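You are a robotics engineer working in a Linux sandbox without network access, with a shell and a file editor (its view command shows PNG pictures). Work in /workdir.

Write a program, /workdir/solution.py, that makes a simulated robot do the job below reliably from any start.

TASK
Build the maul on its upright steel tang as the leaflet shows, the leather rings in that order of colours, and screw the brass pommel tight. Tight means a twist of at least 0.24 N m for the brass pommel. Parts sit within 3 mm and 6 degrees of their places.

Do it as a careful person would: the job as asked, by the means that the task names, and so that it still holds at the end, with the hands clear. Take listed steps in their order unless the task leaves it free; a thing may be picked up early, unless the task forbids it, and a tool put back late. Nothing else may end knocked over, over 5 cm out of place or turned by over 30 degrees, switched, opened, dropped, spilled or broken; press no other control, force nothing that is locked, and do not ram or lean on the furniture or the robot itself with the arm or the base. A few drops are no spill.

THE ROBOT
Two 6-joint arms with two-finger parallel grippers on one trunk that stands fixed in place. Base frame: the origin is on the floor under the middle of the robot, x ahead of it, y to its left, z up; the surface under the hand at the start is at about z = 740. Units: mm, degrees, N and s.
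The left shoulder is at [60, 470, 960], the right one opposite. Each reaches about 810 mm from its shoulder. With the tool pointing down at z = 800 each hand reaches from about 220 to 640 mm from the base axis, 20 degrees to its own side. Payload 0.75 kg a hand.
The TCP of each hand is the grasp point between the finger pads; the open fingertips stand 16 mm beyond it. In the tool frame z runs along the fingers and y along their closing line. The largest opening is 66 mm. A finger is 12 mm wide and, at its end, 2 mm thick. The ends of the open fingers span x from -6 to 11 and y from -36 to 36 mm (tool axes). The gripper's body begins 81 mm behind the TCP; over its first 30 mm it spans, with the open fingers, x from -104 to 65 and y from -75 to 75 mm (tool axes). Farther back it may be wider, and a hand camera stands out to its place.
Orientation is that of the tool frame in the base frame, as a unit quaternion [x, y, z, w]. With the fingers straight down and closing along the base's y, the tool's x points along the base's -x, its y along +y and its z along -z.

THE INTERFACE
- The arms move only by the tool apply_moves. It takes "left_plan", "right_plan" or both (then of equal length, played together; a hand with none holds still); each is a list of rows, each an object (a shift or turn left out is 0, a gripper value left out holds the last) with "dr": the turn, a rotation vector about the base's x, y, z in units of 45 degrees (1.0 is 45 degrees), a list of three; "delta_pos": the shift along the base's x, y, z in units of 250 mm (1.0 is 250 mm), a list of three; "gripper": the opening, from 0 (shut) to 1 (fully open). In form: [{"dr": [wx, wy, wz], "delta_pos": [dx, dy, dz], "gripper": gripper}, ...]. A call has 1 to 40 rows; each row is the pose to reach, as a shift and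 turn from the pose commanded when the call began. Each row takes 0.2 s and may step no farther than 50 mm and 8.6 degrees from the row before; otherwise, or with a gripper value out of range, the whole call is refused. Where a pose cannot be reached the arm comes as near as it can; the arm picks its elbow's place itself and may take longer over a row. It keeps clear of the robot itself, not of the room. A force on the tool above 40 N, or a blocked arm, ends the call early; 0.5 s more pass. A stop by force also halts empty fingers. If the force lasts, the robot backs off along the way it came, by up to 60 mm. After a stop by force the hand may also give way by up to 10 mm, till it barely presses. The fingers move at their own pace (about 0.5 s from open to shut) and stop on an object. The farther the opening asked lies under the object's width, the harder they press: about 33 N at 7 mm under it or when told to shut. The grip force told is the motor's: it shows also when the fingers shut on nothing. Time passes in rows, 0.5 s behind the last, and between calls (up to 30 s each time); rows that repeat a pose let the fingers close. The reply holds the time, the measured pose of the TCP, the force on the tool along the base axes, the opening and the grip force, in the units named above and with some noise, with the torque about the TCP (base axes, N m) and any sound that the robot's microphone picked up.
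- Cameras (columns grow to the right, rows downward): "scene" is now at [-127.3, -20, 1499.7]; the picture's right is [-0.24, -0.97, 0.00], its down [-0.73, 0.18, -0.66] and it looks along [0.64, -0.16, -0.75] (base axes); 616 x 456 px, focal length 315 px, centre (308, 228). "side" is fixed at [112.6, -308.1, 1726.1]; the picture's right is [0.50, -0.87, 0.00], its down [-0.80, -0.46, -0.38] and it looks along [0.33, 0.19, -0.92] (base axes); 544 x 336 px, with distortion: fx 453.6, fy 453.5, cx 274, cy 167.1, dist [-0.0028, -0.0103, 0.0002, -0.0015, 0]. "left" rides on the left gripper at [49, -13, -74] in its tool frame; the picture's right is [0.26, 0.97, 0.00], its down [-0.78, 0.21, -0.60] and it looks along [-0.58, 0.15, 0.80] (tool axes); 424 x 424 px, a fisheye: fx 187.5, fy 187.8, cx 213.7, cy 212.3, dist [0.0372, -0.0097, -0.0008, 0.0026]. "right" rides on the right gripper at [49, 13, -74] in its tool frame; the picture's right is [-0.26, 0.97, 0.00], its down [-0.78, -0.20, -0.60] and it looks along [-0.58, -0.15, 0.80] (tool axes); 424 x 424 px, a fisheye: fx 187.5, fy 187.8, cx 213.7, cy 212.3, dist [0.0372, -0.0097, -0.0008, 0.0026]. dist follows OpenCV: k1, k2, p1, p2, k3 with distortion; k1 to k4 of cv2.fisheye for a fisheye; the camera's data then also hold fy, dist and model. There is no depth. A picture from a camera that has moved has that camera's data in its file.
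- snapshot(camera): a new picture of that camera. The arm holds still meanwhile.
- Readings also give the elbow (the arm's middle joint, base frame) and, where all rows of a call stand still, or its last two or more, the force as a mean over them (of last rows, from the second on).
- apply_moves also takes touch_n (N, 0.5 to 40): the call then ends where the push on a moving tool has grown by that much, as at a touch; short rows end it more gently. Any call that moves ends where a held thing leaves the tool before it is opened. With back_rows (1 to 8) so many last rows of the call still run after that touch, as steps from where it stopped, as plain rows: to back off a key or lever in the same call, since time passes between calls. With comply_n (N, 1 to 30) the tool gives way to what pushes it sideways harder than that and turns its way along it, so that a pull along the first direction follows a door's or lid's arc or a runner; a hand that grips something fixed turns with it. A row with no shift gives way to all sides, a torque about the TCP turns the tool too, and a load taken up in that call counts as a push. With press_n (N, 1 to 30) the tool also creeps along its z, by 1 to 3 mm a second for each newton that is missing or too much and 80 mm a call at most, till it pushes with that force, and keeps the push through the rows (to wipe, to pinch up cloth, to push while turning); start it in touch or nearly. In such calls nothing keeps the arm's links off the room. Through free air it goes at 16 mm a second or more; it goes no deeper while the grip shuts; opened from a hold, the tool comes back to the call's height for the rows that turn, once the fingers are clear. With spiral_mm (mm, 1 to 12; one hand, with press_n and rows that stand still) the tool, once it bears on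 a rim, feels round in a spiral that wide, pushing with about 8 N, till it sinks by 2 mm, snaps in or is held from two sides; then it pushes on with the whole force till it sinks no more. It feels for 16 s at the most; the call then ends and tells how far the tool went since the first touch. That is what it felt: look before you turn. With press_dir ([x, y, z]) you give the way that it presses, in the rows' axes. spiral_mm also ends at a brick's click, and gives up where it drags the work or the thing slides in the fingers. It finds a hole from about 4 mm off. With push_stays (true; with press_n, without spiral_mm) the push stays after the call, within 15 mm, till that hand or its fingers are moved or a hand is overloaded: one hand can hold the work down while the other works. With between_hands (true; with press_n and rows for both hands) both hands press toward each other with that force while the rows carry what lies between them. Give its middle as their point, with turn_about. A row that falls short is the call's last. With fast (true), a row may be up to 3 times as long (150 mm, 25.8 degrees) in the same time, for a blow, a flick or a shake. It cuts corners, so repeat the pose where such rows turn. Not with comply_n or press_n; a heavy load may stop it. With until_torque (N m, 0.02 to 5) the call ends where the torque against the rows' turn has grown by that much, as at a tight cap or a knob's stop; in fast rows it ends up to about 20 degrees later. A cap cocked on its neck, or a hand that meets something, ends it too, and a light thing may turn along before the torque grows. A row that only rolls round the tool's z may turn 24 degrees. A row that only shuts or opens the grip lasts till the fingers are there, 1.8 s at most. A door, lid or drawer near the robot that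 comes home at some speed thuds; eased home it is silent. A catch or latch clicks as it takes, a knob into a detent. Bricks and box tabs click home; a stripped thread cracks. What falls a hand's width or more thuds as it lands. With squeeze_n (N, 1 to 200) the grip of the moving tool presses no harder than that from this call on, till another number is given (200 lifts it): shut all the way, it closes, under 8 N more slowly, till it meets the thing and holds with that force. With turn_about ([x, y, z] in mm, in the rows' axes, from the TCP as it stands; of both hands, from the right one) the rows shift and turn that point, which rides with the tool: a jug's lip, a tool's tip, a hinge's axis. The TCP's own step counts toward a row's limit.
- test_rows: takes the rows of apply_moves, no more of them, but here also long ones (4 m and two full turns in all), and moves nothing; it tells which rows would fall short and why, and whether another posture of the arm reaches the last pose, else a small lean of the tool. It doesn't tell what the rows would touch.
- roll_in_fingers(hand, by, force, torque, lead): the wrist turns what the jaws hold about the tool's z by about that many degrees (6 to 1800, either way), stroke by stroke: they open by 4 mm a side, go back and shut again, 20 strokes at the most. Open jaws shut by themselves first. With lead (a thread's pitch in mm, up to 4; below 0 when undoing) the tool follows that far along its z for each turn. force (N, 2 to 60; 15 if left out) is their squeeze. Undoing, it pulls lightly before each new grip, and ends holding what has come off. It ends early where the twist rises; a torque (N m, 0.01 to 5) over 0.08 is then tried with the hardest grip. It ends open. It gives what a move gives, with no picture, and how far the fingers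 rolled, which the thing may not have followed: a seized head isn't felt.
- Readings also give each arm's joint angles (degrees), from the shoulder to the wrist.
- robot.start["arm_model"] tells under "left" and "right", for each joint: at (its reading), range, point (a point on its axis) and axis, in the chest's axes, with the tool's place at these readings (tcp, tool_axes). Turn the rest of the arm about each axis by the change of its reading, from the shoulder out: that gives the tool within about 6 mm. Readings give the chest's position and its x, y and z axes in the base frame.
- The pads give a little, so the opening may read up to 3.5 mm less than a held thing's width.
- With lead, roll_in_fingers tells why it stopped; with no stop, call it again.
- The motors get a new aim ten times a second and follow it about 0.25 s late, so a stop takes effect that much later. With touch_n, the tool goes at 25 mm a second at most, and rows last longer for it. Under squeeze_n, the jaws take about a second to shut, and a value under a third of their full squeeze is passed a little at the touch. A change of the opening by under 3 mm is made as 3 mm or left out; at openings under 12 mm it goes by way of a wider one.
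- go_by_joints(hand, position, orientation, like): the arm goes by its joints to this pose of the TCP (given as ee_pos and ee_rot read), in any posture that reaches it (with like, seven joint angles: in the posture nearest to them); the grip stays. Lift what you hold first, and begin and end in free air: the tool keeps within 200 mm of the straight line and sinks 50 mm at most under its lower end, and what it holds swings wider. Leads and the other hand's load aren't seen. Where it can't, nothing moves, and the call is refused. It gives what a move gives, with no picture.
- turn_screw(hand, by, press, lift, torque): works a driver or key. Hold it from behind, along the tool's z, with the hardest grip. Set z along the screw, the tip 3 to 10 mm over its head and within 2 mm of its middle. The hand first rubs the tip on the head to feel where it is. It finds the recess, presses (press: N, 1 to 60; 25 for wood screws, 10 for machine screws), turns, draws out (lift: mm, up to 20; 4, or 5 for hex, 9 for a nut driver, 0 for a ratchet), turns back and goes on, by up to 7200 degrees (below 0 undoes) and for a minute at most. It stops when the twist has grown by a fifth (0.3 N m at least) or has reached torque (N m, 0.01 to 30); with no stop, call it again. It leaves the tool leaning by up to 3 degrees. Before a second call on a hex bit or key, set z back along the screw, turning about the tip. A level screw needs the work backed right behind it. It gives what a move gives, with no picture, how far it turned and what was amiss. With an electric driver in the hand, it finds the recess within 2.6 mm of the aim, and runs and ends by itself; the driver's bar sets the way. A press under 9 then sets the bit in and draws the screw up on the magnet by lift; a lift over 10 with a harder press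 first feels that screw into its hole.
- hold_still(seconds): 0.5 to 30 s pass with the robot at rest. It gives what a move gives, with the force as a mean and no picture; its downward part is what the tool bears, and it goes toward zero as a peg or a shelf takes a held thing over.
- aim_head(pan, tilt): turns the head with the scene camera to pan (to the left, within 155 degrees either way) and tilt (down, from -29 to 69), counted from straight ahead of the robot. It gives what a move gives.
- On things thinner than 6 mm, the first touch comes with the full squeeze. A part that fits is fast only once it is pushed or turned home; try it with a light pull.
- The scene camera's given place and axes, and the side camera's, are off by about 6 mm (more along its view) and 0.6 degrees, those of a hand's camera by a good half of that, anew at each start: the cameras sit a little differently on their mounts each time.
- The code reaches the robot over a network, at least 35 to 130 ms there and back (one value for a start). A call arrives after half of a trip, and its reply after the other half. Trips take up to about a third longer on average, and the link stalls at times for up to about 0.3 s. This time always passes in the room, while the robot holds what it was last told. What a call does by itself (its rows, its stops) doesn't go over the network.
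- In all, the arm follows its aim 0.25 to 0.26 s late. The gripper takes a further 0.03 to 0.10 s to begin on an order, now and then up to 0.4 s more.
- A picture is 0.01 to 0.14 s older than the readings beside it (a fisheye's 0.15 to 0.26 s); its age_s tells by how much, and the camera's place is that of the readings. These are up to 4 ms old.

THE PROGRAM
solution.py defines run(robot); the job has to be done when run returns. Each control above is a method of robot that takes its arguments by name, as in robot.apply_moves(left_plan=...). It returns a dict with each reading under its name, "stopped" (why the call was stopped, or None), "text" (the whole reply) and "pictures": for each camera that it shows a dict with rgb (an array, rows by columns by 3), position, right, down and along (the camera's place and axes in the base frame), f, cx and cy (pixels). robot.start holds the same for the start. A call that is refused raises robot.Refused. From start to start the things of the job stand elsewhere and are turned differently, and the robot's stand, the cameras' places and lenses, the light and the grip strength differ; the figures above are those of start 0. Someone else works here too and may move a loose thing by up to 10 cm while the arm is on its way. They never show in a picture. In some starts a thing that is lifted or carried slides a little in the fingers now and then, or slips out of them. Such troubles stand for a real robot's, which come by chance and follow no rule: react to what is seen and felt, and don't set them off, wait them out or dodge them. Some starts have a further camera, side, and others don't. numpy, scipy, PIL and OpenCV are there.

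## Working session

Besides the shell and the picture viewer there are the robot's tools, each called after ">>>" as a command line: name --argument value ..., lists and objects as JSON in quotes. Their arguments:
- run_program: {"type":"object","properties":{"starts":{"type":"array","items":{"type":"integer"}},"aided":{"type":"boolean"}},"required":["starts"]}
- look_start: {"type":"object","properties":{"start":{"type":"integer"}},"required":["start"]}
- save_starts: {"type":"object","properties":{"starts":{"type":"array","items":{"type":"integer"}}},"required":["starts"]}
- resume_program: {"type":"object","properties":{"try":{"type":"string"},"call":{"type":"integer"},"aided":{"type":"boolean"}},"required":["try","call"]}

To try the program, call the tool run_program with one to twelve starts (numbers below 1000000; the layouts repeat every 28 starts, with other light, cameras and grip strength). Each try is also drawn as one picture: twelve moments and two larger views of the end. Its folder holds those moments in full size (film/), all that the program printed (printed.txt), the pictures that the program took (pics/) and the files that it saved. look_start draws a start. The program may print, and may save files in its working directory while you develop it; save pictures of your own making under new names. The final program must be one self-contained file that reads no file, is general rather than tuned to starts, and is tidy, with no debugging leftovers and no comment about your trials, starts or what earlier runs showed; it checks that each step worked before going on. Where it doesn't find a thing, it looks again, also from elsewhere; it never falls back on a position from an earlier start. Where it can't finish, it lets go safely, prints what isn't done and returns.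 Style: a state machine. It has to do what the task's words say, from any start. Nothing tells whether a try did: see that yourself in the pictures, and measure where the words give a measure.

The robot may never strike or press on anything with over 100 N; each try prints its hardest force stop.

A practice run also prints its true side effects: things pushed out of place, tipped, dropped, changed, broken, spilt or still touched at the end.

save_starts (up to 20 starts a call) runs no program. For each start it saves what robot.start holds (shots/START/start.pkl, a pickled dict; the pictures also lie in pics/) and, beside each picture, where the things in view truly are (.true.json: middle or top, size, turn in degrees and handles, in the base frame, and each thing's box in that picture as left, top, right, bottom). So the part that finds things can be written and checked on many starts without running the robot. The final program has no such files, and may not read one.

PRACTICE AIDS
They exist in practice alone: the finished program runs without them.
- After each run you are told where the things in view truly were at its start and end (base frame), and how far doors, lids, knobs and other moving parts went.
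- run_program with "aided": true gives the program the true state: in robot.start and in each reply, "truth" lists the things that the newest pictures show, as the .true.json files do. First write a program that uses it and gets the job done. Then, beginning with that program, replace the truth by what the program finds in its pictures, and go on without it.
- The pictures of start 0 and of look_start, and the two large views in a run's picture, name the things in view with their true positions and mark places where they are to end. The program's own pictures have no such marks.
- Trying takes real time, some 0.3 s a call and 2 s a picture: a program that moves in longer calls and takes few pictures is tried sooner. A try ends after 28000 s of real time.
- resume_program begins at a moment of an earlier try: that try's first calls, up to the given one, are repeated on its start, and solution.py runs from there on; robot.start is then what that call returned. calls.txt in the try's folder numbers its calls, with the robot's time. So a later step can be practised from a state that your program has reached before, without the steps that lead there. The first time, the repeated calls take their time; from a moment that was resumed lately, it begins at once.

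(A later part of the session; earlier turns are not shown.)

```bash
cd /workdir; cat src/a_geom.py src/b_arm.py
```

```text
"""Builds the maul on its tang in the leaflet's order and screws the pommel tight.

Places are given in the board's frame: the origin lies on the floor under the tang, x runs along
the mat's short side away from the robot, z is up. Units are mm, degrees, N and N m. A pose is a
4 x 4 matrix; a twist is a turn (rotation vector) followed by a shift, both along the board's axes.
"""
from copy import copy
from dataclasses import dataclass

import cv2
import numpy as np
from scipy.spatial.transform import Rotation

X, Y, Z = np.eye(3)

TABLE_Z, MAT_Z, BLOCK_Z, SEAT_Z, TANG_TOP = 740.0, 752.0, 761.0, 764.0, 953.0
MAT_LOW, MAT_HIGH = np.array([-190.0, -370.0]), np.array([120.0, 370.0])
BLOCK_HALF, TANG_RADIUS, THREAD_RADIUS, THREAD_LENGTH = 45.0, 5.0, 4.0, 16.0


@dataclass(frozen=True)
class Kind:
    """A turned part; unless it is a plain cylinder, its profile lists (radius, place along the axis)."""
    name: str
    colour: str
    radius: float
    height: float
    profile: tuple = ()


HEAD = Kind("head", "white", 27.0, 70.0, ((25.5, -35), (27, -33.5), (27, 33.5), (25.5, 35)))
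COLLAR = Kind("collar", "brass", 21.8, 10.0)
POMMEL = Kind("pommel", "brass", 17.3, 22.0, ((15, -11), (17.2, -6), (17.2, 1), (14.7, 7), (7, 10)))
RINGS = {colour: Kind(colour + " ring", colour, 15.8, 12.0)
         for colour in ("black", "brown", "red", "white", "blue", "green")}
HOLE_RADIUS = 5.45


@dataclass(eq=False)
class Part:
    kind: Kind
    centre: np.ndarray
    axis: np.ndarray
    support: float = 1.0

    @property
    def bottom(self):
        return self.centre[2] - self.kind.height / 2

    @property
    def threaded(self):
        return length(self.centre[:2]) < 8 and self.centre[2] < TANG_TOP

    def among(self, parts, within=15.0):
        """The nearest part of this kind in a list, if one is that near."""
        near = [part for part in parts if part.kind is self.kind and length(part.centre - self.centre) < within]
        return min(near, key=lambda part: length(part.centre - self.centre), default=None)

    def moved(self, pose):
        return Part(self.kind, carry(pose, self.centre), pose[:3, :3] @ self.axis, self.support)

    def circle(self, radius, along, count):
        spoke = unit(np.cross(self.axis, [0.3, 0.9, 0.1]))
        return (self.centre + along * self.axis
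                + radius * about(self.axis, np.arange(count) * 360 / count) @ spoke)

    def surface(self, count=48):
        """Points whose hull is the part."""
        kind = self.kind
        profile = kind.profile or [(kind.radius, end * kind.height / 2) for end in (-1, 1)]
        return np.concatenate([self.circle(radius, along, count) for radius, along in profile])

    def distance(self, points):
        along = (points - self.centre) @ self.axis
        sideways = length(points - self.centre - along[..., None] * self.axis)
        return box_distance(np.stack([sideways - self.kind.radius,
                                      np.abs(along) - self.kind.height / 2], -1))


TANG = Part(Kind("tang", "steel", TANG_RADIUS, TANG_TOP - MAT_Z), (TANG_TOP + MAT_Z) / 2 * Z, Z)
BLOCK = Part(Kind("block", "wood", BLOCK_HALF, SEAT_Z - MAT_Z), (SEAT_Z + MAT_Z) / 2 * Z, Z)


class Trouble(Exception):
    """A step did not work out."""


# ---------------------------------------------------------------- geometry

def length(v):
    return np.linalg.norm(v, axis=-1)


def unit(v):
    v = np.asarray(v, float)
    return v / np.maximum(length(v), 1e-9)[..., None]


def angle_between(a, b):
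    return np.degrees(np.arccos(np.clip(np.sum(unit(a) * unit(b), -1), -1, 1)))


def box_distance(excess):
    """Signed distance to a box, from how far a point lies beyond each pair of its faces."""
    return length(np.maximum(excess, 0)) + np.minimum(excess.max(-1), 0)


def heading(angle):
    a = np.radians(angle)
    return np.stack([np.cos(a), np.sin(a), 0 * a], -1)


def grid(*axes):
    return np.stack(np.meshgrid(*axes, indexing="ij"), -1).reshape(-1, len(axes)).astype(float)


def turn(vector):
    """Rotation matrices from rotation vectors."""
    vector = np.array(vector, float)
    matrices = Rotation.from_rotvec(vector.reshape(-1, 3), degrees=True).as_matrix()
    return matrices.reshape(vector.shape[:-1] + (3, 3))


def turn_vector(matrix):
    vectors = Rotation.from_matrix(np.array(matrix).reshape(-1, 3, 3)).as_rotvec(degrees=True)
    return vectors.reshape(matrix.shape[:-2] + (3,))


def about(axis, angle):
    return turn(np.multiply.outer(angle, axis))


def rotate(matrix, vector):
    return (matrix @ np.asarray(vector, float)[..., None])[..., 0]


def pose_of(matrix, place):
    pose = np.zeros(np.broadcast_shapes(np.shape(matrix)[:-2], np.shape(place)[:-1]) + (4, 4))
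    pose[..., :3, :3], pose[..., :3, 3], pose[..., 3, 3] = matrix, place, 1
    return pose


def carry(pose, points):
    return rotate(pose[..., :3, :3], points) + pose[..., :3, 3]


def inverse(pose):
    back = np.swapaxes(pose[..., :3, :3], -1, -2)
    return pose_of(back, -rotate(back, pose[..., :3, 3]))


def twisted(pose, twist):
    twist = np.asarray(twist, float)
    return pose_of(turn(twist[..., :3]) @ pose[..., :3, :3], pose[..., :3, 3] + twist[..., 3:])


def shifted(pose, shift):
    return pose_of(pose[..., :3, :3], pose[..., :3, 3] + shift)


def twist_to(goal, pose):
    """The twist that takes pose to goal."""
    matrix = goal[..., :3, :3] @ np.swapaxes(pose[..., :3, :3], -1, -2)
    return np.concatenate([turn_vector(matrix), goal[..., :3, 3] - pose[..., :3, 3]], -1)


def attitude(yaw, tilt):
    """Fingers closing level and leaning by tilt from straight down toward yaw, camera below."""
    return about(Z, yaw) @ about(Y, 180 - np.asarray(tilt, float))


def yaw_of(pose, near=0.0):
    """The yaw of a tool's attitude, within half a turn of near."""
    yaw = np.degrees(np.arctan2(-pose[0, 1], pose[1, 1]))
    return near + (yaw - near + 180) % 360 - 180


def slopes(function, x, step=0.01):
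    """Value and Jacobian of a function that takes a stack of arguments."""
    values = function(x + np.vstack([np.zeros(len(x)), step * np.eye(len(x))]))
    return values[0], np.moveaxis(values[1:] - values[0], 0, -1) / step



# ---------------------------------------------------------------- kinematics

UPPER_ARM, FOREARM, HAND = np.array([60.0, 0.0, 300.0]), 300.0, 199.8
JOINT_LOW = np.array([-120.0, -95.0, 24.0, -165.0, 12.0, -165.0])
JOINT_HIGH = np.array([120.0, 68.0, 168.0, 165.0, 120.0, 165.0])
FULL_OPENING = 66.0


def forward(q):
    """The tool's pose from the shoulder."""
    waist = about(Z, q[..., 0])
    forearm = waist @ about(Y, q[..., 1] + q[..., 2])
    tool = forearm @ about(Z, q[..., 3]) @ about(Y, q[..., 4]) @ about(Z, q[..., 5])
    return pose_of(tool, elbow_of(q) + FOREARM * forearm[..., 2] + HAND * tool[..., 2])


def elbow_of(q):
    return about(Z, q[..., 0]) @ about(Y, q[..., 1]) @ UPPER_ARM


def backward(pose):
    """Joint angles with the elbow up and the wrist bent down; out of reach, a straight arm."""
    wrist = pose[..., :3, 3] - HAND * pose[..., :3, 2]
    span, upper = length(wrist), length(UPPER_ARM)
    waist = np.degrees(np.arctan2(wrist[..., 1], wrist[..., 0]))
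    lean = angle_between(wrist, Z)

    def corner(near, far):
        cosine = (near ** 2 + span ** 2 - far ** 2) / (2 * near * span)
        return np.degrees(np.arccos(np.clip(cosine, -1, 1)))

    shoulder = lean - corner(upper, FOREARM) - angle_between(UPPER_ARM, Z)
    forearm = lean + corner(FOREARM, upper)
    rest = about(Y, -forearm) @ about(Z, -waist) @ pose[..., :3, :3]
    return np.stack([waist, shoulder, forearm - shoulder,
                     np.degrees(np.arctan2(rest[..., 1, 2], rest[..., 0, 2])),
                     np.degrees(np.arccos(np.clip(rest[..., 2, 2], -1, 1))),
                     np.degrees(np.arctan2(rest[..., 2, 1], -rest[..., 2, 0]))], -1)


def joint_room(q):
    """How far the nearest joint is from the end of its usable range."""
    return np.minimum(q - JOINT_LOW, JOINT_HIGH - q).min(-1)


def weight_on_joints(q):
    """The share of its greatest gravity load that each joint bears."""
    forearm = about(Y, q[..., 1] + q[..., 2])
    wrist = forearm @ about(Z, q[..., 3])
    hand = (wrist @ about(Y, q[..., 4]))[..., 2]
    upper = about(Y, q[..., 1]) @ unit(UPPER_ARM)
    moment = np.cross(Z, hand)
    none = 0 * hand[..., 0]
    return np.stack([none, (upper + 0.7 * forearm[..., 2] + 0.15 * hand)[..., 0] / 1.85,
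                     (forearm[..., 2] + 0.25 * hand)[..., 0] / 1.25,
                     np.sum(moment * forearm[..., 2], -1), np.sum(moment * wrist[..., 1], -1),
                     none], -1)


class ArmModel:
    """Where the hand truly is for given joint angles, learnt from what its camera sees.

    The unknowns are joint offsets, joint sag, a twist of the shoulder and a twist of the hand.
    """

    SPREAD = np.array([3.0, 3, 3, 4, 4, 4] + [1.0] * 6
                      + [0.7, 0.7, 1.2, 12, 12, 5] + [0.5, 0.5, 0.5, 1, 1, 1])
    UNEXPLAINED = np.diag(np.square([0.2, 0.2, 0.2, 0.8, 0.8, 0.8]))

    def __init__(self, shoulder):
        self.shoulder = shoulder
        self.errors = np.zeros(len(self.SPREAD))
        self.covariance = np.diag(self.SPREAD ** 2)
        self.sightings = []

    def pose(self, q, errors=None):
        e = self.errors if errors is None else errors
        bent = q + e[..., :6] + e[..., 6:12] * weight_on_joints(q)
        return (twisted(self.shoulder, e[..., 12:18]) @ forward(bent)
                @ twisted(np.eye(4), e[..., 18:]))

    def joints(self, pose):
        e = self.errors
        bent = backward(inverse(twisted(self.shoulder, e[12:18])) @ pose
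                        @ inverse(twisted(np.eye(4), e[18:])))
        q = bent - e[:6]
        for _ in range(2):
            q = bent - e[:6] - e[6:12] * weight_on_joints(q)
        return q

    def doubt(self, q):
        """Covariance of the twist between the modelled and the true pose."""
        pose = self.pose(q)
        _, jacobian = slopes(lambda e: twist_to(self.pose(q, e), pose), self.errors)
        return jacobian @ self.covariance @ jacobian.T + self.UNEXPLAINED

    def learn(self, q, pose, information):
        noise = np.linalg.inv(information + 1e-4 * np.eye(6)) + self.UNEXPLAINED
        self.sightings.append((q, pose, np.linalg.inv(np.linalg.cholesky(noise))))
        qs, poses, whiteners = map(np.array, zip(*self.sightings))
        for _ in range(2):
            misfit, jacobian = slopes(
                lambda e: rotate(whiteners, twist_to(self.pose(qs, e[:, None]), poses)), self.errors)
            weight = np.repeat(1 / (1 + np.sum(misfit ** 2, 1) / 25), 6)
            jacobian = jacobian.reshape(-1, len(self.errors))
            self.covariance = np.linalg.inv(
                jacobian.T @ (weight[:, None] * jacobian) + np.diag(self.SPREAD ** -2))
            self.errors = self.errors - self.covariance @ (
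                jacobian.T @ (weight * misfit.ravel()) + self.errors / self.SPREAD ** 2)


# ---------------------------------------------------------------- moving an arm

FINGER_BALLS = np.array([[3, 1, 11, 5.5], [3, 3, 2, 8], [3, 7, -12, 11], [3, 13, -30, 15],
                         [3, 24, -50, 21]], float)
BODY_BALLS = np.array([[0, -52, -88, 28], [0, -18, -88, 30], [0, 18, -88, 30], [0, 52, -88, 28],
                       [-48, 0, -96, 29], [-82, 0, -96, 28], [50, -10, -80, 21], [50, 10, -80, 21],
                       [0, 0, -125, 45], [0, 0, -165, 40], [0, 0, -200, 42]], float)
FINGERS = 2 * len(FINGER_BALLS)


class Stiction:
    """How far ahead of its place each joint has to be aimed to move one way or the other."""

    DROOP = np.array([0, -1.1, -0.3, 0, -0.2, 0])
    SLACK = np.array([0.2, 0.3, 0.2, 0.13, 0.14, 0.13])
    SLACK_BY_LOAD = np.array([0, 0.6, 0.35, 0, 0.05, 0])

    def __init__(self):
        self.extra = np.zeros((6, 2))
        self.covariance = np.tile(np.diag([0.2, 0.06]) ** 2, (6, 1, 1))

    def forget(self):
        """After a stop it is unsure what the joints are aimed at."""
        self.covariance[:, 0, 0] += 0.5 ** 2

    def band(self, q):
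        """The middle and the half width of the lead within which the joints stick."""
        load = weight_on_joints(q)
        slack = self.SLACK + self.SLACK_BY_LOAD * np.abs(load) + self.extra[:, 1]
        return self.DROOP * load + self.extra[:, 0], np.maximum(slack, 0.03)

    def learn(self, q, lead, side, moved):
        """Takes in the lead at which joints that were pushed to one side have come to rest."""
        drift = np.outer(np.minimum(np.abs(moved).max() / 20 + 0.15, 1) * self.SLACK, [1.0, 0.25])
        self.covariance += drift[:, None] ** 2 * np.eye(2)
        middle, slack = self.band(q)
        surprise = lead - middle - side * slack
        for j in np.flatnonzero((np.abs(side) == 1) & ((moved * side > 0.04) | (surprise * side > 0))):
            row = np.array([1, side[j]])
            gain = self.covariance[j] @ row / (row @ self.covariance[j] @ row + 0.04 ** 2)
            self.extra[j] += gain * surprise[j]
            self.covariance[j] -= np.outer(gain, row @ self.covariance[j])


class Arm:
    """One arm. Its joints stick, so each is aimed ahead of its goal by the slack it has shown."""

    def __init__(self, robot, side):
        self.robot, self.side = robot, side
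        self.mirror = np.array([-1, 1, 1, -1, 1, -1]) if side == "left" else np.ones(6)
        start = robot.start
        self.shoulder = np.add(start["chest position"], start["arm_model"][side]["point"][1])
        self.model = ArmModel(pose_of(np.eye(3), self.shoulder))
        self.correction = np.zeros(6)
        self.held = None
        self.rest = backward(pose_of(attitude(0, 10), [250, 0, 130])) - [10 * self.mirror[0], 0, 0, 0, 0, 0]
        self.read(start)
        self.aim = self.q.copy()
        self.stiction = Stiction()
        eye = View(start["pictures"][side]).pose
        self.mount = inverse(shifted(self.reading, self.shoulder)) @ eye
        self.mount_known = False

    def read(self, reply):
        self.reading = pose_of(Rotation.from_quat(reply[self.side + "_ee_rot"]).as_matrix(),
                               reply[self.side + "_ee_pos"] - self.shoulder)
        self.q = backward(self.reading)
        self.opening = reply[self.side + "_width"]

    @property
    def pose(self):
        return twisted(self.model.pose(self.q), self.correction)

    @property
    def base(self):
        return self.model.shoulder[:3, 3]

    @property
    def bearing(self):
        """The yaw from the shoulder toward the tang."""
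        return np.degrees(np.arctan2(-self.base[1], -self.base[0]))

    @property
    def load(self):
        """The held part in the board's frame."""
        return self.held.moved(self.pose)

    def joints(self, pose):
        return self.model.joints(twisted(pose, -self.correction))

    def place_camera(self, views):
        """Corrects the camera's place on the hand by the fingertips, which stand still in all pictures."""
        still = copy(views[0])
        still.rgb = np.median([view.rgb for view in views], 0).astype(np.float32)
        mount = fit_mount(still, self.mount, self.opening)
        if mount is not None:
            change = self.mount @ inverse(mount)
            self.model.sightings = [(q, pose @ change, trust) for q, pose, trust in self.model.sightings]
            self.mount, self.mount_known = mount, True

    def balls(self, q, opening=None):
        """Centres and radii of balls that cover the fingers, the hand and the forearm.

        Without an opening, they are those of the hand as it is, with what it holds.
        """
        half = (self.opening if opening is None else opening) / 2
        finger = FINGER_BALLS + [0, half, 0, 0]
        balls = np.vstack([finger, finger * [1, -1, 1, 1], BODY_BALLS])
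        if self.held and opening is None:
            kind = self.held.kind
            balls = np.vstack([balls, np.r_[self.held.centre, np.hypot(kind.radius, kind.height / 2)]])
        pose = self.model.pose(q)[..., None, :, :]
        wrist = carry(pose, -HAND * Z)
        elbow = carry(self.model.shoulder, elbow_of(q))[..., None, :]
        forearm = wrist + (elbow - wrist) * np.linspace(0.15, 1, 6)[:, None]
        return (np.concatenate([carry(pose, balls[:, :3]), forearm], -2),
                np.r_[balls[:, 3], np.full(6, 40.0)])

    def send(self, aims, opening=None, **options):
        """Plays joint aims, one to a row; False if a stop that the options ask for ended them early."""
        for first in range(0, len(aims), 40):
            chunk = aims[first:first + 40]
            rows = [{"dr": (twist[:3] / 45).tolist(), "delta_pos": (twist[3:] / 250).tolist()}
                    for twist in twist_to(forward(chunk), forward(self.aim))]
            if opening is not None:
                rows[0]["gripper"] = min(opening / FULL_OPENING, 1.0)
            reply = self.robot.apply_moves(**{self.side + "_plan": rows}, **options)
            self.read(reply)
            self.aim = chunk[-1].copy()
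            if reply["stopped"]:
                self.aim = self.q.copy()
                self.stiction.forget()
                if not options:
                    raise Trouble("the %s arm was stopped: %s" % (self.side, reply["stopped"]))
                return False
        return True

    def jump(self, q):
        """Goes by the joints, which also makes sure of the posture and of what the arm is aimed at."""
        pose = shifted(forward(q), self.shoulder)
        self.read(self.robot.go_by_joints(
            hand=self.side, position=pose[:3, 3].tolist(),
            orientation=Rotation.from_matrix(pose[:3, :3]).as_quat().tolist(),
            like=np.insert(q * self.mirror, 2, 0).tolist()))
        self.aim = q.copy()

    def follow(self, path, step=30.0, free=True, **options):
        """Takes the joints along a path, the tool going about step mm a row; free: it touches nothing."""
        path = np.vstack([self.q, path])
        moves = twist_to(forward(path[1:]), forward(path[:-1]))
        cost = np.maximum.reduce([length(moves[:, 3:]), 5.5 * length(moves[:, :3]),
                                  3 * np.abs(np.diff(path, axis=0)).max(1)])
        along = np.r_[0, np.cumsum(cost + 1e-6)]
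        phase = np.linspace(0, 1, int(np.ceil(1.3 * along[-1] / step)) + 1)
        at = along[-1] * (phase - 0.3 * np.sin(2 * np.pi * phase) / (2 * np.pi))
        path = np.stack([np.interp(at, along, joint) for joint in path.T], 1)
        middle, slack = self.stiction.band(path)
        side = np.clip((self.aim - self.q - middle[0]) / slack[0], -1, 1)
        aims = []
        for k, move in enumerate(np.diff(path, axis=0), 1):
            side = np.clip(side + move / 0.025, -1, 1)
            aims.append(path[k] + middle[k] + side * slack[k])
        done = self.send(np.array(aims + aims[-1:]), **options)
        self.check_hold()
        if done and free:
            self.stiction.learn(self.q, self.aim - self.q, side, self.q - path[0])
        return done

    def line_to(self, goal):
        twist = twist_to(goal, self.pose)
        count = int(max(length(twist[3:]) / 8, length(twist[:3]) / 2)) + 1
        return self.joints(twisted(self.pose, np.outer(np.arange(1, count + 1) / count, twist)))

    def glide(self, goal, step=12.0, **options):
        """Moves the tool in a straight line."""
        path = self.line_to(goal)
        if joint_room(path).min() < -5 or np.abs(np.diff(path, axis=0, prepend=[self.q])).max() > 30:
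            raise Trouble("the %s arm cannot go there in a line" % self.side)
        return self.follow(path, step, **options)

    def settle(self, goal, level, height, tries):
        """Corrects until the tool is that near the goal, sideways and in height."""
        for _ in range(tries):
            twist = twist_to(goal, self.pose)
            if length(twist[3:5]) < level and abs(twist[5]) < height and length(twist[:3]) < 1.5:
                break
            self.glide(goal)

    def withdraw(self):
        """Draws the fingers back along themselves or, failing that, upward."""
        for way in (-60 * self.pose[:3, 2], 60 * Z, 30 * Z):
            if joint_room(self.line_to(shifted(self.pose, way))).min() > -5:
                self.glide(shifted(self.pose, way), 18, free=False)
                break

    def grip(self, opening):
        self.send(np.tile(self.aim, (3, 1)), opening)

    def release(self, opening):
        self.held = None
        self.grip(opening)

    def holds(self):
        return -5.5 < self.opening - 2 * self.held.kind.radius < 3

    def check_hold(self):
        if self.held and not self.holds():
            raise Trouble("the %s is not in the fingers" % self.held.kind.name)
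```

```bash
cd /workdir; cat src/c_view.py
```

```text
# ---------------------------------------------------------------- pictures

FINGERTIP = np.array([[-7.1, 0, -11], [-2.35, 0, 16], [8.7, -0.9, 16], [14.3, 14.5, -14.2]])
FINGER_HULL = np.vstack([FINGERTIP, [[-16, 0, -62], [19, 30, -42], [19, 55, -45], [19, 55, -70],
                                     [15, 0, -70]]])


class View:
    """A picture with its camera's pose and lens."""

    def __init__(self, picture):
        self.rgb = picture["rgb"].astype(np.float32)
        left, _, right = np.linalg.svd(np.array([picture[k] for k in ("right", "down", "along")]).T)
        self.pose = pose_of(left @ right, picture["position"])
        self.focal = np.array([picture["f"], picture.get("fy", picture["f"])])
        self.middle = np.array([picture["cx"], picture["cy"]])
        self.fisheye = picture["dist"] if picture.get("model") == "fisheye" else None
        self.free = np.zeros(self.rgb.shape[:2], np.float32)
        self.free[2:-2, 2:-2] = 1
        if self.fisheye is not None:
            rows, columns = np.indices(self.free.shape)
            self.free[np.hypot(columns - self.middle[0], rows - self.middle[1]) > 205] = 0
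        green = self.rgb[::3, ::3][is_green(self.rgb[::3, ::3])]
        self.mat_colour = np.median(green, 0) if len(green) > 20 else np.array([68.0, 100, 82])

    @property
    def eye(self):
        return self.pose[:3, 3]

    def stretch(self, angle):
        return 1 + sum(k * angle ** (2 * n + 2) for n, k in enumerate(self.fisheye))

    def project(self, points, pose=None):
        pose = self.pose if pose is None else pose
        local = (points - pose[..., None, :3, 3]) @ pose[..., :3, :3]
        if self.fisheye is None:
            return self.middle + self.focal * local[..., :2] / np.maximum(local[..., 2:], 1e-3)
        angle = np.arctan2(length(local[..., :2]), local[..., 2])[..., None]
        return self.middle + self.focal * unit(local[..., :2]) * angle * self.stretch(angle)

    def rays(self, pixels):
        flat = (pixels - self.middle) / self.focal
        radius = length(flat)[..., None]
        angle = np.arctan(radius)
        for _ in range(0 if self.fisheye is None else 6):
            angle = radius / self.stretch(angle)
        return np.concatenate([unit(flat) * np.sin(angle), np.cos(angle)], -1) @ self.pose[:3, :3].T

    def on_level(self, pixels, z):
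        rays = self.rays(pixels)
        return self.eye + rays * (z - self.eye[2]) / np.minimum(rays[..., 2:], -1e-3)

    def sample(self, pixels, image=None):
        image = self.rgb if image is None else image
        count = pixels.size // 2
        table = np.zeros((count + 512 - count % 512, 2), np.float32)
        table[:count] = pixels.reshape(-1, 2)
        values = cv2.remap(image, table.reshape(-1, 512, 2), None, cv2.INTER_LINEAR)
        return values.reshape((-1,) + image.shape[2:])[:count].reshape(pixels.shape[:-1] + image.shape[2:])

    def scale(self, point):
        """Pixels to a millimetre at a point."""
        return self.focal[0] / length(point - self.eye)

    def hide(self, points, border=3, mask=None):
        """Marks the picture of the hull of some points as not to be used."""
        mask = self.free if mask is None else mask
        ends = grid(range(len(points)), range(len(points)), (0, 0.25, 0.5))
        first, second = points[ends[:, 0].astype(int)], points[ends[:, 1].astype(int)]
        points = first + (second - first) * ends[:, 2:]
        points = points[angle_between(points - self.eye, self.pose[:3, 2]) < 80]
        if len(points):
            hull = cv2.convexHull(np.clip(self.project(points), -999, 1999).astype(np.int32))
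            cv2.fillConvexPoly(mask, hull, 0)
            cv2.polylines(mask, [hull], True, 0, 2 * border)

    def across(self, outline, reach):
        """Pixels every half pixel on lines that cross an outline from the inside out."""
        pixels = self.project(outline.points)
        along = unit(self.project(outline.points + 0.5 * outline.along) - pixels)
        normal = along[:, ::-1] * [1, -1]
        normal *= np.sign(np.sum((pixels - self.project(outline.inside)) * normal, 1))[:, None]
        return pixels[:, None] + np.arange(-reach, reach + 0.01, 0.5)[:, None] * normal[:, None], normal


@dataclass
class Outline:
    """Points on a thing's edge, the edge's direction there, and points on its inner side."""
    points: np.ndarray
    along: np.ndarray
    inside: np.ndarray

    @staticmethod
    def line(start, end, inward, spacing, margin=0.0):
        count = max(2, int(length(end - start) / spacing))
        share = margin + (1 - 2 * margin) * (np.arange(count) + 0.5) / count
        points = start + np.outer(share, end - start)
        return Outline(points, np.tile(unit(end - start), (count, 1)), points + inward)

    @staticmethod
    def joined(outlines):
        return Outline(*(np.concatenate([getattr(o, name) for o in outlines])
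                         for name in ("points", "along", "inside")))


def greenness(rgb):
    return (rgb[..., 1] - rgb[..., 0]) / (rgb[..., 1] + rgb[..., 0] + 20)


def is_green(rgb):
    return (greenness(rgb) > 0.09) & (rgb[..., 1] > 0.95 * rgb[..., 2])


def profiles(view, outline, reach):
    """Colours across an outline, with their pixels and whether those are free to be used."""
    pixels, normal = view.across(outline, reach)
    sideways = normal[:, None, ::-1] * [1, -1]
    colours = sum(view.sample(pixels + k * sideways) for k in (-1, 0, 1)) / 3
    return pixels, normal, colours, view.sample(pixels, view.free) > 0.99


def step_place(pixels, normal, colours, first, width, grey_weight):
    """Where in a window of each profile the colour is half way between its two ends."""
    rows = np.arange(len(first))
    window = colours[rows[:, None], first[:, None] + np.arange(width)]
    inner, outer = window[:, :2].mean(1), window[:, -2:].mean(1)
    change = outer - inner
    probe = change - (1 - grey_weight) * change.mean(1, keepdims=True)
    share = rotate(window - inner[:, None], probe) / np.maximum(np.sum(change * probe, 1), 1e-6)[:, None]
    return pixels[rows, first] + normal * 0.5 * (np.sum(1 - np.clip(share, 0, 1), 1) - 0.5)[:, None]


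def mat_edges(view, outline, reach):
    """Finds where the mat's green, on the inner side of an outline, ends."""
    pixels, normal, colours, free = profiles(view, outline, reach + 3)
    green, level = is_green(colours), greenness(colours)
    likely = green[:, :-12] & ~green[:, 12:] & free[:, :-12] & free[:, 12:]
    strength = np.where(likely, level[:, 4:-8] - level[:, 8:-4], 0)
    return step_place(pixels, normal, colours, strength.argmax(1), 13, 0.2), normal, strength.max(1) > 0.06


def board_outline(eye):
    """The mat's rim, and those top edges of the block that show against the mat."""
    lines = []
    for outward in (X, Y, -X, -Y):
        along = np.cross(Z, outward)
        half = np.r_[MAT_HIGH - MAT_LOW, 0] / 2
        middle = np.r_[(MAT_HIGH + MAT_LOW) / 2, MAT_Z] + outward * half
        lines.append(Outline.line(middle - along * half, middle + along * half, -5 * outward, 8))
        if eye @ outward < BLOCK_HALF:
            middle, half = BLOCK_Z * Z + BLOCK_HALF * outward, BLOCK_HALF * along
            lines.append(Outline.line(middle - half, middle + half, 5 * outward, 6))
    return Outline.joined(lines)


def on_mat(points, margin=0.0):
    return np.all((points[..., :2] > MAT_LOW + margin) & (points[..., :2] < MAT_HIGH - margin), -1)


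def refine(misfit, x, prior, scale):
    """Robust Gauss-Newton steps on misfits in pixels; prior is the information about x = 0."""
    for _ in range(3):
        errors, jacobian = slopes(misfit, x)
        weighted = jacobian.T / (1 + (errors / scale) ** 2) / 0.6 ** 2
        information = weighted @ jacobian
        x = x - np.linalg.solve(information + prior, weighted @ errors + prior @ x)
    return x, information, errors


def rough_turn(view, hand, mount):
    """The turn of the hand under which the green of the picture covers the mat best."""
    pixels = grid(range(4, view.free.shape[1], 8), range(4, view.free.shape[0], 8))
    pixels = pixels[view.sample(pixels, view.free) > 0.99]
    green, rays = is_green(view.sample(pixels)), view.rays(pixels) @ view.pose[:3, :3]
    best = np.zeros(3)
    for step, count in ((3.0, 4), (1.0, 2)):
        turns = best + step * grid(*[range(-count, count + 1)] * 3)
        scores = []
        for pose in twisted(hand, np.c_[turns, 0 * turns]) @ mount:
            down = rays @ pose[:3, :3].T
            spots = pose[:3, 3] + down * (MAT_Z - pose[2, 3]) / np.minimum(down[:, 2:], -1e-3)
            scores.append(np.sum((on_mat(spots) & (np.abs(spots[:, :2]).max(1) > BLOCK_HALF)) == green))
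        best = turns[np.argmax(np.array(scores) - 0.05 * length(turns) ** 2)]
    return np.r_[best, 0, 0, 0]


def register(view, hand, mount, doubt):
    """Corrects the pose of a camera's carrier by the board's edges in the picture.

    Returns the twist and the information about it that the picture gave.
    """
    lost = np.trace(doubt[:3, :3]) > 4
    view.pose = hand @ mount
    twist = rough_turn(view, hand, mount) if lost else np.zeros(6)
    for reach in (9, 7, 5, 3, 2, 2) if lost else (6, 3, 2):
        view.pose = twisted(hand, twist) @ mount
        outline = board_outline(view.eye)
        edges, normal, found = mat_edges(view, outline, reach)
        points, edges, normal = outline.points[found], edges[found], normal[found]
        twist, information, errors = refine(
            lambda x: np.sum((view.project(points, twisted(hand, x) @ mount) - edges) * normal, -1),
            twist, np.linalg.inv(doubt), reach / 5)
    if len(errors) < 12 or np.median(np.abs(errors)) > 0.5:
        twist, information = np.zeros(6), np.zeros((6, 6))
    view.pose = twisted(hand, twist) @ mount
    return twist, information


def find_board(view):
    """The board's frame in the base frame, from a picture that shows the whole mat."""
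    green = cv2.morphologyEx(is_green(cv2.blur(view.rgb, (2, 2))).astype(np.uint8), cv2.MORPH_OPEN,
                             np.ones((3, 3)))
    count, labels, stats, _ = cv2.connectedComponentsWithStats(green)
    for label in np.argsort(-stats[1:, cv2.CC_STAT_AREA])[:3] + 1:
        spots = view.on_level(np.argwhere(labels == label)[:, ::-1], MAT_Z)[:, :2]
        middle, size, yaw = cv2.minAreaRect(spots.astype(np.float32))
        if np.allclose(sorted(size), MAT_HIGH - MAT_LOW, atol=35):
            matrix = about(Z, (yaw + 90 * (size[0] > size[1]) + 90) % 180 - 90)
            return pose_of(matrix, np.r_[middle, 0] - matrix @ np.r_[(MAT_LOW + MAT_HIGH) / 2, 0])
    return None


def finger_points(points, opening):
    """Points of one finger, given from its pad, on both fingers in the tool's frame."""
    finger = points + opening / 2 * Y
    return finger, finger * [1, -1, 1]


def fit_mount(view, mount, opening):
    """The camera's place on the hand by the dark fingertips in a picture, if they show clearly."""
    outline = Outline.joined([
        Outline.line(tip[k], tip[k + 1], 0.3 * (tip.mean(0) - (tip[k] + tip[k + 1]) / 2), 2, margin)
        for tip in finger_points(FINGERTIP, opening) for k, margin in enumerate((0.1, 0.2, 0.1))])
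    shift = np.zeros(3)
    for reach in (16, 10, 5, 3, 2):
        view.pose = shifted(mount, shift)
        pixels, normal, colours, _ = profiles(view, outline, reach + 2)
        light = np.log(colours.max(-1) + 8)
        strength = light[:, 8:] - light[:, :-8]
        found = strength.max(1) > 0.35
        edges = step_place(pixels, normal, colours, strength.argmax(1), 9, 1.0)[found]
        shift, _, errors = refine(
            lambda x: np.sum((view.project(outline.points[found], shifted(mount, x)) - edges)
                             * normal[found], -1), shift, np.eye(3) / 9, reach / 5)
    if len(errors) < 25 or np.median(np.abs(errors)) > 0.6:
        return None
    return shifted(mount, shift)
```

```bash
cd /workdir; cat src/d_parts.py
```

```text
# ---------------------------------------------------------------- seeing the parts

# Shades as logarithms relative to the mat's colour: least and most light, redness, blueness, spread.
SHADES = {
    "mat": [(-0.9, 0.3, 0.0, 0.0, 0.06)],
    "table": [(-1.2, -0.45, 0.66, -0.08, 0.06), (-0.6, 0.1, 0.56, 0.04, 0.05)],
    "wood": [(-0.2, 0.45, 0.66, -0.29, 0.07)],
    "black": [(-3.5, -0.7, 0.38, 0.09, 0.11)],
    "brown": [(-1.3, -0.3, 0.86, -0.16, 0.1), (-2.7, -1.3, 1.1, -0.33, 0.15), (-0.4, 0.3, 0.7, 0.03, 0.07)],
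    "red": [(-1.6, -0.3, 1.55, 0.15, 0.2), (-2.9, -1.6, 2.2, 0.05, 0.3)],
    "white": [(-0.1, 1.3, 0.42, 0.07, 0.08)],
    "brass": [(-0.3, 0.9, 0.62, -0.72, 0.18), (-1.3, -0.1, 0.45, -1.3, 0.25)],
    "blue": [(-1.8, -0.2, 0.07, 0.62, 0.15)],
    "green": [(-0.9, -0.1, -0.11, -0.15, 0.06)],
}
PART_COLOURS = list(RINGS) + ["brass"]
CELL = 3.0
PLAN_X, PLAN_Y = np.arange(-290, 200, CELL), np.arange(-520, 520, CELL)
SURE, LEAST_SCALE = 0.45, 0.4


def tones(rgb, reference):
    """Light, redness and blueness of colours, relative to another in the same picture."""
    logs = np.log((rgb + 3) / (reference + 3))
    return np.stack([logs[..., 1], logs[..., 0] - logs[..., 1], logs[..., 2] - logs[..., 1]], -1)


def likeness(tone, colour):
    light, misfits = tone[..., 0], []
    grain = (0.02 * np.exp(-light)) ** 2
    for darkest, lightest, redness, blueness, spread in SHADES[colour]:
        misfits.append(((tone[..., 1] - redness) ** 2 + (tone[..., 2] - blueness) ** 2) / (spread ** 2 + grain)
                       + (light - np.clip(light, darkest, lightest)) ** 2 / 0.015)
    return 1 / (1 + (np.min(misfits, 0) / 4) ** 2)


def disc_mean(plan, inner, outer):
    span = CELL * np.arange(-int(outer / CELL), int(outer / CELL) + 1)
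    radius = np.hypot(span[:, None], span)
    kernel = ((radius >= inner) & (radius <= outer)).astype(np.float32)
    return cv2.filter2D(plan, -1, kernel / kernel.sum(), borderType=cv2.BORDER_CONSTANT)


def plan_of(views, colours, levels, known):
    """Maps of how much of each colour the pictures show on some levels, leaving out known things.

    The maps are weighted by how well each place shows; the last map is that weight.
    """
    plans = np.zeros((len(colours) + 1, len(PLAN_X), len(PLAN_Y)), np.float32)
    for view in views:
        tone = tones(cv2.GaussianBlur(view.rgb, (0, 0), 0.7), view.mat_colour)
        likes = {colour: likeness(tone, colour) for colour in SHADES}
        total = sum(likes.values()) + 0.02
        free = view.free.copy()
        for thing in known:
            view.hide(thing.surface(10), 2, free)
        for z in levels:
            spots = grid(PLAN_X, PLAN_Y, [z])
            pixels, distance = view.project(spots), length(spots - view.eye)
            weight = view.sample(pixels, free) * (view.focal[0] * max(view.eye[2] - z, 0) / distance ** 2) ** 2
            shares = [view.sample(pixels, (likes[colour] / total).astype(np.float32)) for colour in colours]
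            plans += (np.array(shares + [np.ones(len(spots))]) * weight).reshape(plans.shape)
    return plans


def peaks(score, least):
    """The local maxima of a map as (value, spot)."""
    tops = (score > least) & (score == cv2.dilate(score, np.ones((9, 9))))
    return [(score[i, j], np.array([PLAN_X[i], PLAN_Y[j], 0])) for i, j in np.argwhere(tops)]


def spot_head(views, known):
    white, weight = plan_of(views, ["white"], MAT_Z + np.array([5, 20, 35, 50]), known)
    score = disc_mean(white, 0, 25) / (disc_mean(weight, 0, 25) + 0.03)
    score[(PLAN_X > MAT_HIGH[0] + 15) | (PLAN_X < MAT_LOW[0] - 35)] = 0
    return [(value, spot, HEAD) for value, spot in peaks(score, 0.3)]


def spot_small_parts(views, known):
    *plans, weight = plan_of(views, PART_COLOURS, [MAT_Z + 7], known)
    inner, outer = disc_mean(weight, 0, 14) + 0.003, disc_mean(weight, 26, 34) + 0.003
    found = []
    for colour, plan in zip(PART_COLOURS, plans):
        score = disc_mean(plan, 0, 14) / inner - 1.2 * disc_mean(plan, 26, 34) / outer
        for kind in [RINGS[colour]] if colour in RINGS else [COLLAR, POMMEL]:
            found += [(value, spot, kind) for value, spot in peaks(score, 0.08)]
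    return found


def leaning(kind, rim, outward, tilt):
    """A part that rests on the table and leans on the mat's rim."""
    sine, cosine = np.sin(np.radians(tilt)), np.cos(np.radians(tilt))
    z = TABLE_Z + kind.height / 2 * cosine + kind.radius * sine
    beyond = (kind.height / 2 - (z - MAT_Z) * cosine) / sine
    return Part(kind, rim + beyond * outward + z * Z, cosine * Z + sine * outward)


def rests(kind, spot):
    """The ways a part may rest near a spot, each with the covariance of its twist."""
    spot = spot * [1, 1, 0]
    level = MAT_Z if on_mat(spot, -4) else TABLE_Z
    slack = np.diag(np.square([0.1, 0.1, 0.1, 6, 6, 0.1]))
    ways = [(Part(kind, spot + (level + kind.height / 2) * Z, Z), slack)]
    for outward in (X, Y, -X, -Y):
        beyond = spot @ outward - max(MAT_LOW @ outward[:2], MAT_HIGH @ outward[:2])
        if -8 < beyond < kind.radius + 10 and kind is not HEAD:
            part, steeper = (leaning(kind, spot - beyond * outward, outward, tilt) for tilt in (35, 45))
            along = np.cross(Z, outward)
            freedoms = np.array([np.r_[10 * along, steeper.centre - part.centre], np.r_[0, 0, 0, 6 * along]])
            ways.append((part, freedoms.T @ freedoms + np.diag(np.square([1.5, 1.5, 1.5, 1, 1, 0.6]))))
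    for yaw in range(0, 360 if kind is POMMEL else 180, 45):
        ways.append((Part(kind, spot + (level + kind.radius) * Z, heading(yaw)),
                     slack + np.diag([0, 0, 25.0 ** 2, 0, 0, 0])))
    return ways


def silhouette(view, part):
    surface = part.surface()
    pixels = view.project(surface)
    hull = cv2.convexHull(pixels.astype(np.float32), returnPoints=False)[:, 0]
    hull = np.r_[hull, hull[0]]
    along = np.r_[0, np.cumsum(length(np.diff(pixels[hull], axis=0)))]
    at = np.linspace(0, along[-1], int(np.clip(along[-1] / 3, 12, 70)), endpoint=False)

    def points(where):
        return np.stack([np.interp(where % along[-1], along, c) for c in surface[hull].T], 1)

    return Outline(points(at), unit(points(at + 1) - points(at - 1)), np.tile(part.centre, (len(at), 1)))


def silhouette_edges(view, part, reach):
    """The silhouette's points, the edges near them, their normals, how clear each is, and which show."""
    outline = silhouette(view, part)
    pixels, normal, colours, free = profiles(view, outline, reach + 2.5)
    tone = tones(colours, view.mat_colour)
    like, mat = likeness(tone, part.kind.colour), likeness(tone, "mat")
    change = length(tones(colours[:, 8:-2] + 10, colours[:, 2:-8] + 10) * [0.6, 1, 1])
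    inside = np.maximum(like, 0.3 * (1 - mat))
    strength = (change / (change + 0.25) * np.maximum(inside[:, :-10], inside[:, 1:-9])
                * (1 - 0.7 * like[:, 10:] + 0.5 * mat[:, 10:]) * (free[:, :-10] & free[:, 10:]))
    edges = step_place(pixels, normal, colours, strength.argmax(1), 11, 0.5)
    return outline.points, edges, normal, strength.max(1) / 0.25, free[:, free.shape[1] // 2]


def hole_edges(view, part, reach):
    """The same for the rim of the hole, where the picture shows that large enough."""
    facing = unit(view.eye - part.centre) @ part.axis
    size = HOLE_RADIUS * abs(facing) * view.scale(part.centre)
    along = np.sign(facing) * part.kind.height / 2
    rim = part.circle(HOLE_RADIUS, along, int(np.clip(4 * size, 10, 24)))
    middle = np.tile(part.centre + along * part.axis, (len(rim), 1))
    outline = Outline(rim, unit(np.cross(part.axis, rim - middle)), middle)
    pixels, normal, colours, free = profiles(view, outline, min(reach, round(size)) + 2.5)
    light = np.log(colours.max(-1) + 8)
    strength = light[:, 8:-2] - light[:, 2:-8]
    usable = free.all(1) & (size > 2.2) & (facing < 0 or part.kind is not POMMEL) & (not part.threaded)
    edges = step_place(pixels, normal, colours, strength.argmax(1), 11, 1.0)
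    return rim, edges, normal, usable * strength.max(1) / 0.4, usable


def colour_shown(view, part):
    """How much the side of a part that faces the camera looks like its colour."""
    kind, toward = part.kind, unit(view.eye - part.centre)
    wall = part.circle(kind.radius, 0, 24)
    face = part.circle(0.68 * kind.radius, np.sign(toward @ part.axis) * kind.height / 2, 16)
    pixels = view.project(np.vstack([face, wall[unit(wall - part.centre) @ toward > 0.45]]))
    tone = tones(view.sample(pixels)[view.sample(pixels, view.free) > 0.99], view.mat_colour)
    likes = {colour: likeness(tone, colour).sum() / max(len(tone), 1) for colour in PART_COLOURS + ["mat"]}
    return likes[kind.colour] / max(*likes.values(), 0.3)


def fit_part(views, part, spread, reaches):
    """Fits a part's edges to pictures, searching within each reach in turn.

    spread is the covariance of the part's twist. The result tells how far the pictures bear it out.
    """
    home, twist = pose_of(np.eye(3), part.centre), np.zeros(6)
    for reach in reaches:
        motion = twisted(home, twist) @ inverse(home)
        matches = []
        for view in views:
            span = max(2, round(reach * view.scale(part.centre)))
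            points, edges, normal, clear, free = map(np.concatenate, zip(
                *(find(view, part.moved(motion), span) for find in (silhouette_edges, hole_edges))))
            found = clear > 0.25
            matches.append((view, carry(inverse(motion), points[found]) - part.centre, edges[found],
                            normal[found], np.full(found.sum(), span / 4),
                            np.minimum(clear[found], 1) / max(free.sum(), 0.4 * len(free))))

        def misfits(x):
            return [np.sum((view.project(carry(twisted(home, x)[:, None], points)) - edges) * normal, -1)
                    for view, points, edges, normal, *_ in matches]

        twist, _, _ = refine(lambda x: np.concatenate(misfits(x), -1), twist, np.linalg.inv(spread),
                             np.concatenate([match[4] for match in matches]))
    fitted = part.moved(twisted(home, twist) @ inverse(home))
    supports = [np.sum(weights / (1 + (errors / (0.45 + 0.5 * view.scale(part.centre))) ** 4))
                * colour_shown(view, fitted)
                for errors, (view, *_, weights) in zip(misfits(twist[None]), matches)]
    fitted.support = np.mean(sorted(supports)[-2:])
    return fitted


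def fit_held(view, part, closing):
    """Where a held part is: it can only have slid along the pads or turned between them."""
    along = np.outer(closing, closing)
    spread = np.zeros((6, 6))
    spread[:3, :3] = np.eye(3) + 6.0 ** 2 * along
    spread[3:, 3:] = 0.4 ** 2 * np.eye(3) + 1.5 ** 2 * (np.eye(3) - along) + 2.0 ** 2 * np.outer(Z, Z)
    best = fit_part([view], part, spread, (2.5, 2, 1.5))
    bar = max(best.support + 0.1, SURE)
    for drop, lean in grid((0, 3, 7), (0, -15, 15)) if best.support < 0.8 else ():
        start = Part(part.kind, part.centre - drop * Z, about(closing, lean) @ part.axis)
        fitted = fit_part([view], start, spread, (4, 2, 1.5))
        if fitted.support > bar:
            best, bar = fitted, fitted.support
    return best if best.support > 0.3 else part


def fit_stacked(view, part):
    return fit_part([view], part, np.diag(np.square([0.3, 0.3, 0.3, 0.7, 0.7, 3])), (4, 2, 1.5))


def best_views(views, point, blockers):
    """Up to three pictures that show a point largest, with nothing in the way."""
    def worth(view):
        sight = point + np.outer(np.linspace(0, 1, 80), view.eye - point)
        around = view.project(point + 10 * heading(np.arange(0, 360, 45)))
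        shown = view.sample(around, view.free).mean() > 0.7 and view.eye[2] > point[2] + 15
        return view.scale(point) * (shown and all(thing.distance(sight).min() > 6 for thing in blockers))

    worths = np.array([worth(view) for view in views] + [0])
    return [views[k] for k in np.argsort(-worths)[:3] if worths[k] > max(0.55 * worths.max(), LEAST_SCALE)]


def recognise(views, kind, spot):
    """The best fit of a part near a spot; the usual ways to rest come first."""
    best = None
    for part, spread in rests(kind, spot):
        unusual = part.axis[2] < 0.5
        if unusual and best.support > 0.62:
            break
        fitted = fit_part(views, part, spread, (16, 12, 7, 4, 2) if kind is HEAD else (7, 4, 2, 1.5))
        fitted.support *= 0.82 if unusual else 1
        if best is None or fitted.support > best.support:
            best = fitted
    return best


def review(views, parts, fixed, card):
    """The list of loose parts, brought up to date by new pictures."""
    def showing(point, others):
        return best_views(views, point, fixed + [p for p in others if p.kind is HEAD])

    kept = []
    for part in parts:
        shown = showing(part.centre, [other for other in parts if other is not part])
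        seen = recognise(shown, part.kind, part.centre) if shown and shown[0].scale(part.centre) > 0.6 else part
        if seen.support > min(0.3, 0.75 * part.support):
            kept.append(seen if seen.support > SURE else part)
    for spot_some in (spot_head, spot_small_parts):
        fits = []
        for _, spot, kind in sorted(spot_some(views, fixed + kept), key=lambda found: -found[0])[:45]:
            spot = spot + (MAT_Z + kind.height / 2) * Z
            shown = showing(spot, kept)
            if shown and card_distance(card, spot) > 0 and all(p.distance(spot) > 8 for p in fixed + kept):
                fits.append(recognise(shown, kind, spot))
        for part in sorted(fits, key=lambda fit: -fit.support):
            if (part.support > SURE and card_distance(card, part.surface()).min() > -3
                    and all(other.distance(part.centre) > 4 for other in fixed + kept)):
                kept.append(part)
    return kept


# ---------------------------------------------------------------- reading the leaflet

CARD_HALF, CARD_HEIGHT, CARD_UP = 210.0, 265.0, unit([134, 0, 265])
CARD_COLUMNS, CARD_PITCH, FIRST_DRAWING = 5, np.array([79.5, -87.0]), np.array([-159.0, 233.0])
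RING_STEPS = range(3, 11)
# Printed colours: redness and blueness for their darkness, and an eighth of that darkness.
INKS = {"black": (0.04, -0.03, 0.17), "brown": (0.2, -0.11, 0.18), "red": (0.47, -0.02, 0.22),
        "white": (0.06, -0.2, 0.07), "blue": (-0.3, 0.4, 0.17), "green": (-0.35, -0.15, 0.15)}


def on_card(card, spots):
    """Points on the leaflet's face, given rightward and upward from the middle of its foot."""
    return carry(card[..., None, :, :], spots[:, :1] * -Y + spots[:, 1:] * CARD_UP)


def card_distance(card, points):
    x, y, z = np.moveaxis(carry(inverse(card), points), -1, 0)
    return np.maximum.reduce([CARD_UP[0] * z - CARD_UP[2] * x, np.abs(y) - CARD_HALF, z - CARD_HEIGHT])


def find_card(view):
    """The pose of the leaflet's foot, by its light rim against the table, or None."""
    rim = np.vstack([grid(np.linspace(10 - CARD_HALF, CARD_HALF - 10, 16), [0]),
                     grid([-CARD_HALF, CARD_HALF], np.linspace(15, 110, 6))])
    inward = np.where(rim[:, 1:] > 0, -np.sign(rim) * [1, 0], [0, 1])
    light = np.log(cv2.GaussianBlur(view.rgb.min(-1), (0, 0), 1) + 20)
    best = np.array([200.0, 0, 0])
    for step, count in ((10, 12), (3, 4), (1, 3)):
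        places = best + step * grid(*[range(-count, count + 1)] * 3) * [1, 1.3, 0.25]
        cards = pose_of(about(Z, places[:, 2]), places * [1, 1, 0] + TABLE_Z * Z)
        inner, outer = (view.sample(view.project(on_card(cards, rim + side * (2 + step / 2) * inward)), light)
                        for side in (1, -1))
        contrast = (inner - outer).mean(1)
        best = places[contrast.argmax()]
    return cards[contrast.argmax()] if contrast.max() > 0.25 else None


def read_ring(views, card, step):
    """The kind of ring that is drawn in a step of the leaflet, if that is clear."""
    middle = FIRST_DRAWING + CARD_PITCH * [step % CARD_COLUMNS, step // CARD_COLUMNS]
    points = on_card(card, middle + grid(range(-32, 33), range(-14, 15)))
    readings = []
    for view in views:
        pixels = view.project(points)
        if view.sample(pixels, view.free).mean() > 0.97 and TANG.distance(
                np.linspace(view.eye, points.mean(0), 100)).min() > 12:
            patch = view.sample(pixels).reshape(65, 29, 3)
            inks = cv2.blur(patch, (9, 17))[20:-20, 4:-4].reshape(-1, 3)
            light, redness, blueness = tones(inks[inks.sum(1).argmin()], np.percentile(patch, 75, (0, 1)))
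            if light < -0.2:
                readings.append((-view.scale(points[0]), redness / -light, blueness / -light, -light / 8))
    if readings:
        misfits = length(np.array(list(INKS.values())) - np.median(sorted(readings)[:3], 0)[1:])
        if misfits.min() < 0.75 * np.sort(misfits)[1]:
            return RINGS[list(INKS)[misfits.argmin()]]
    return None
```

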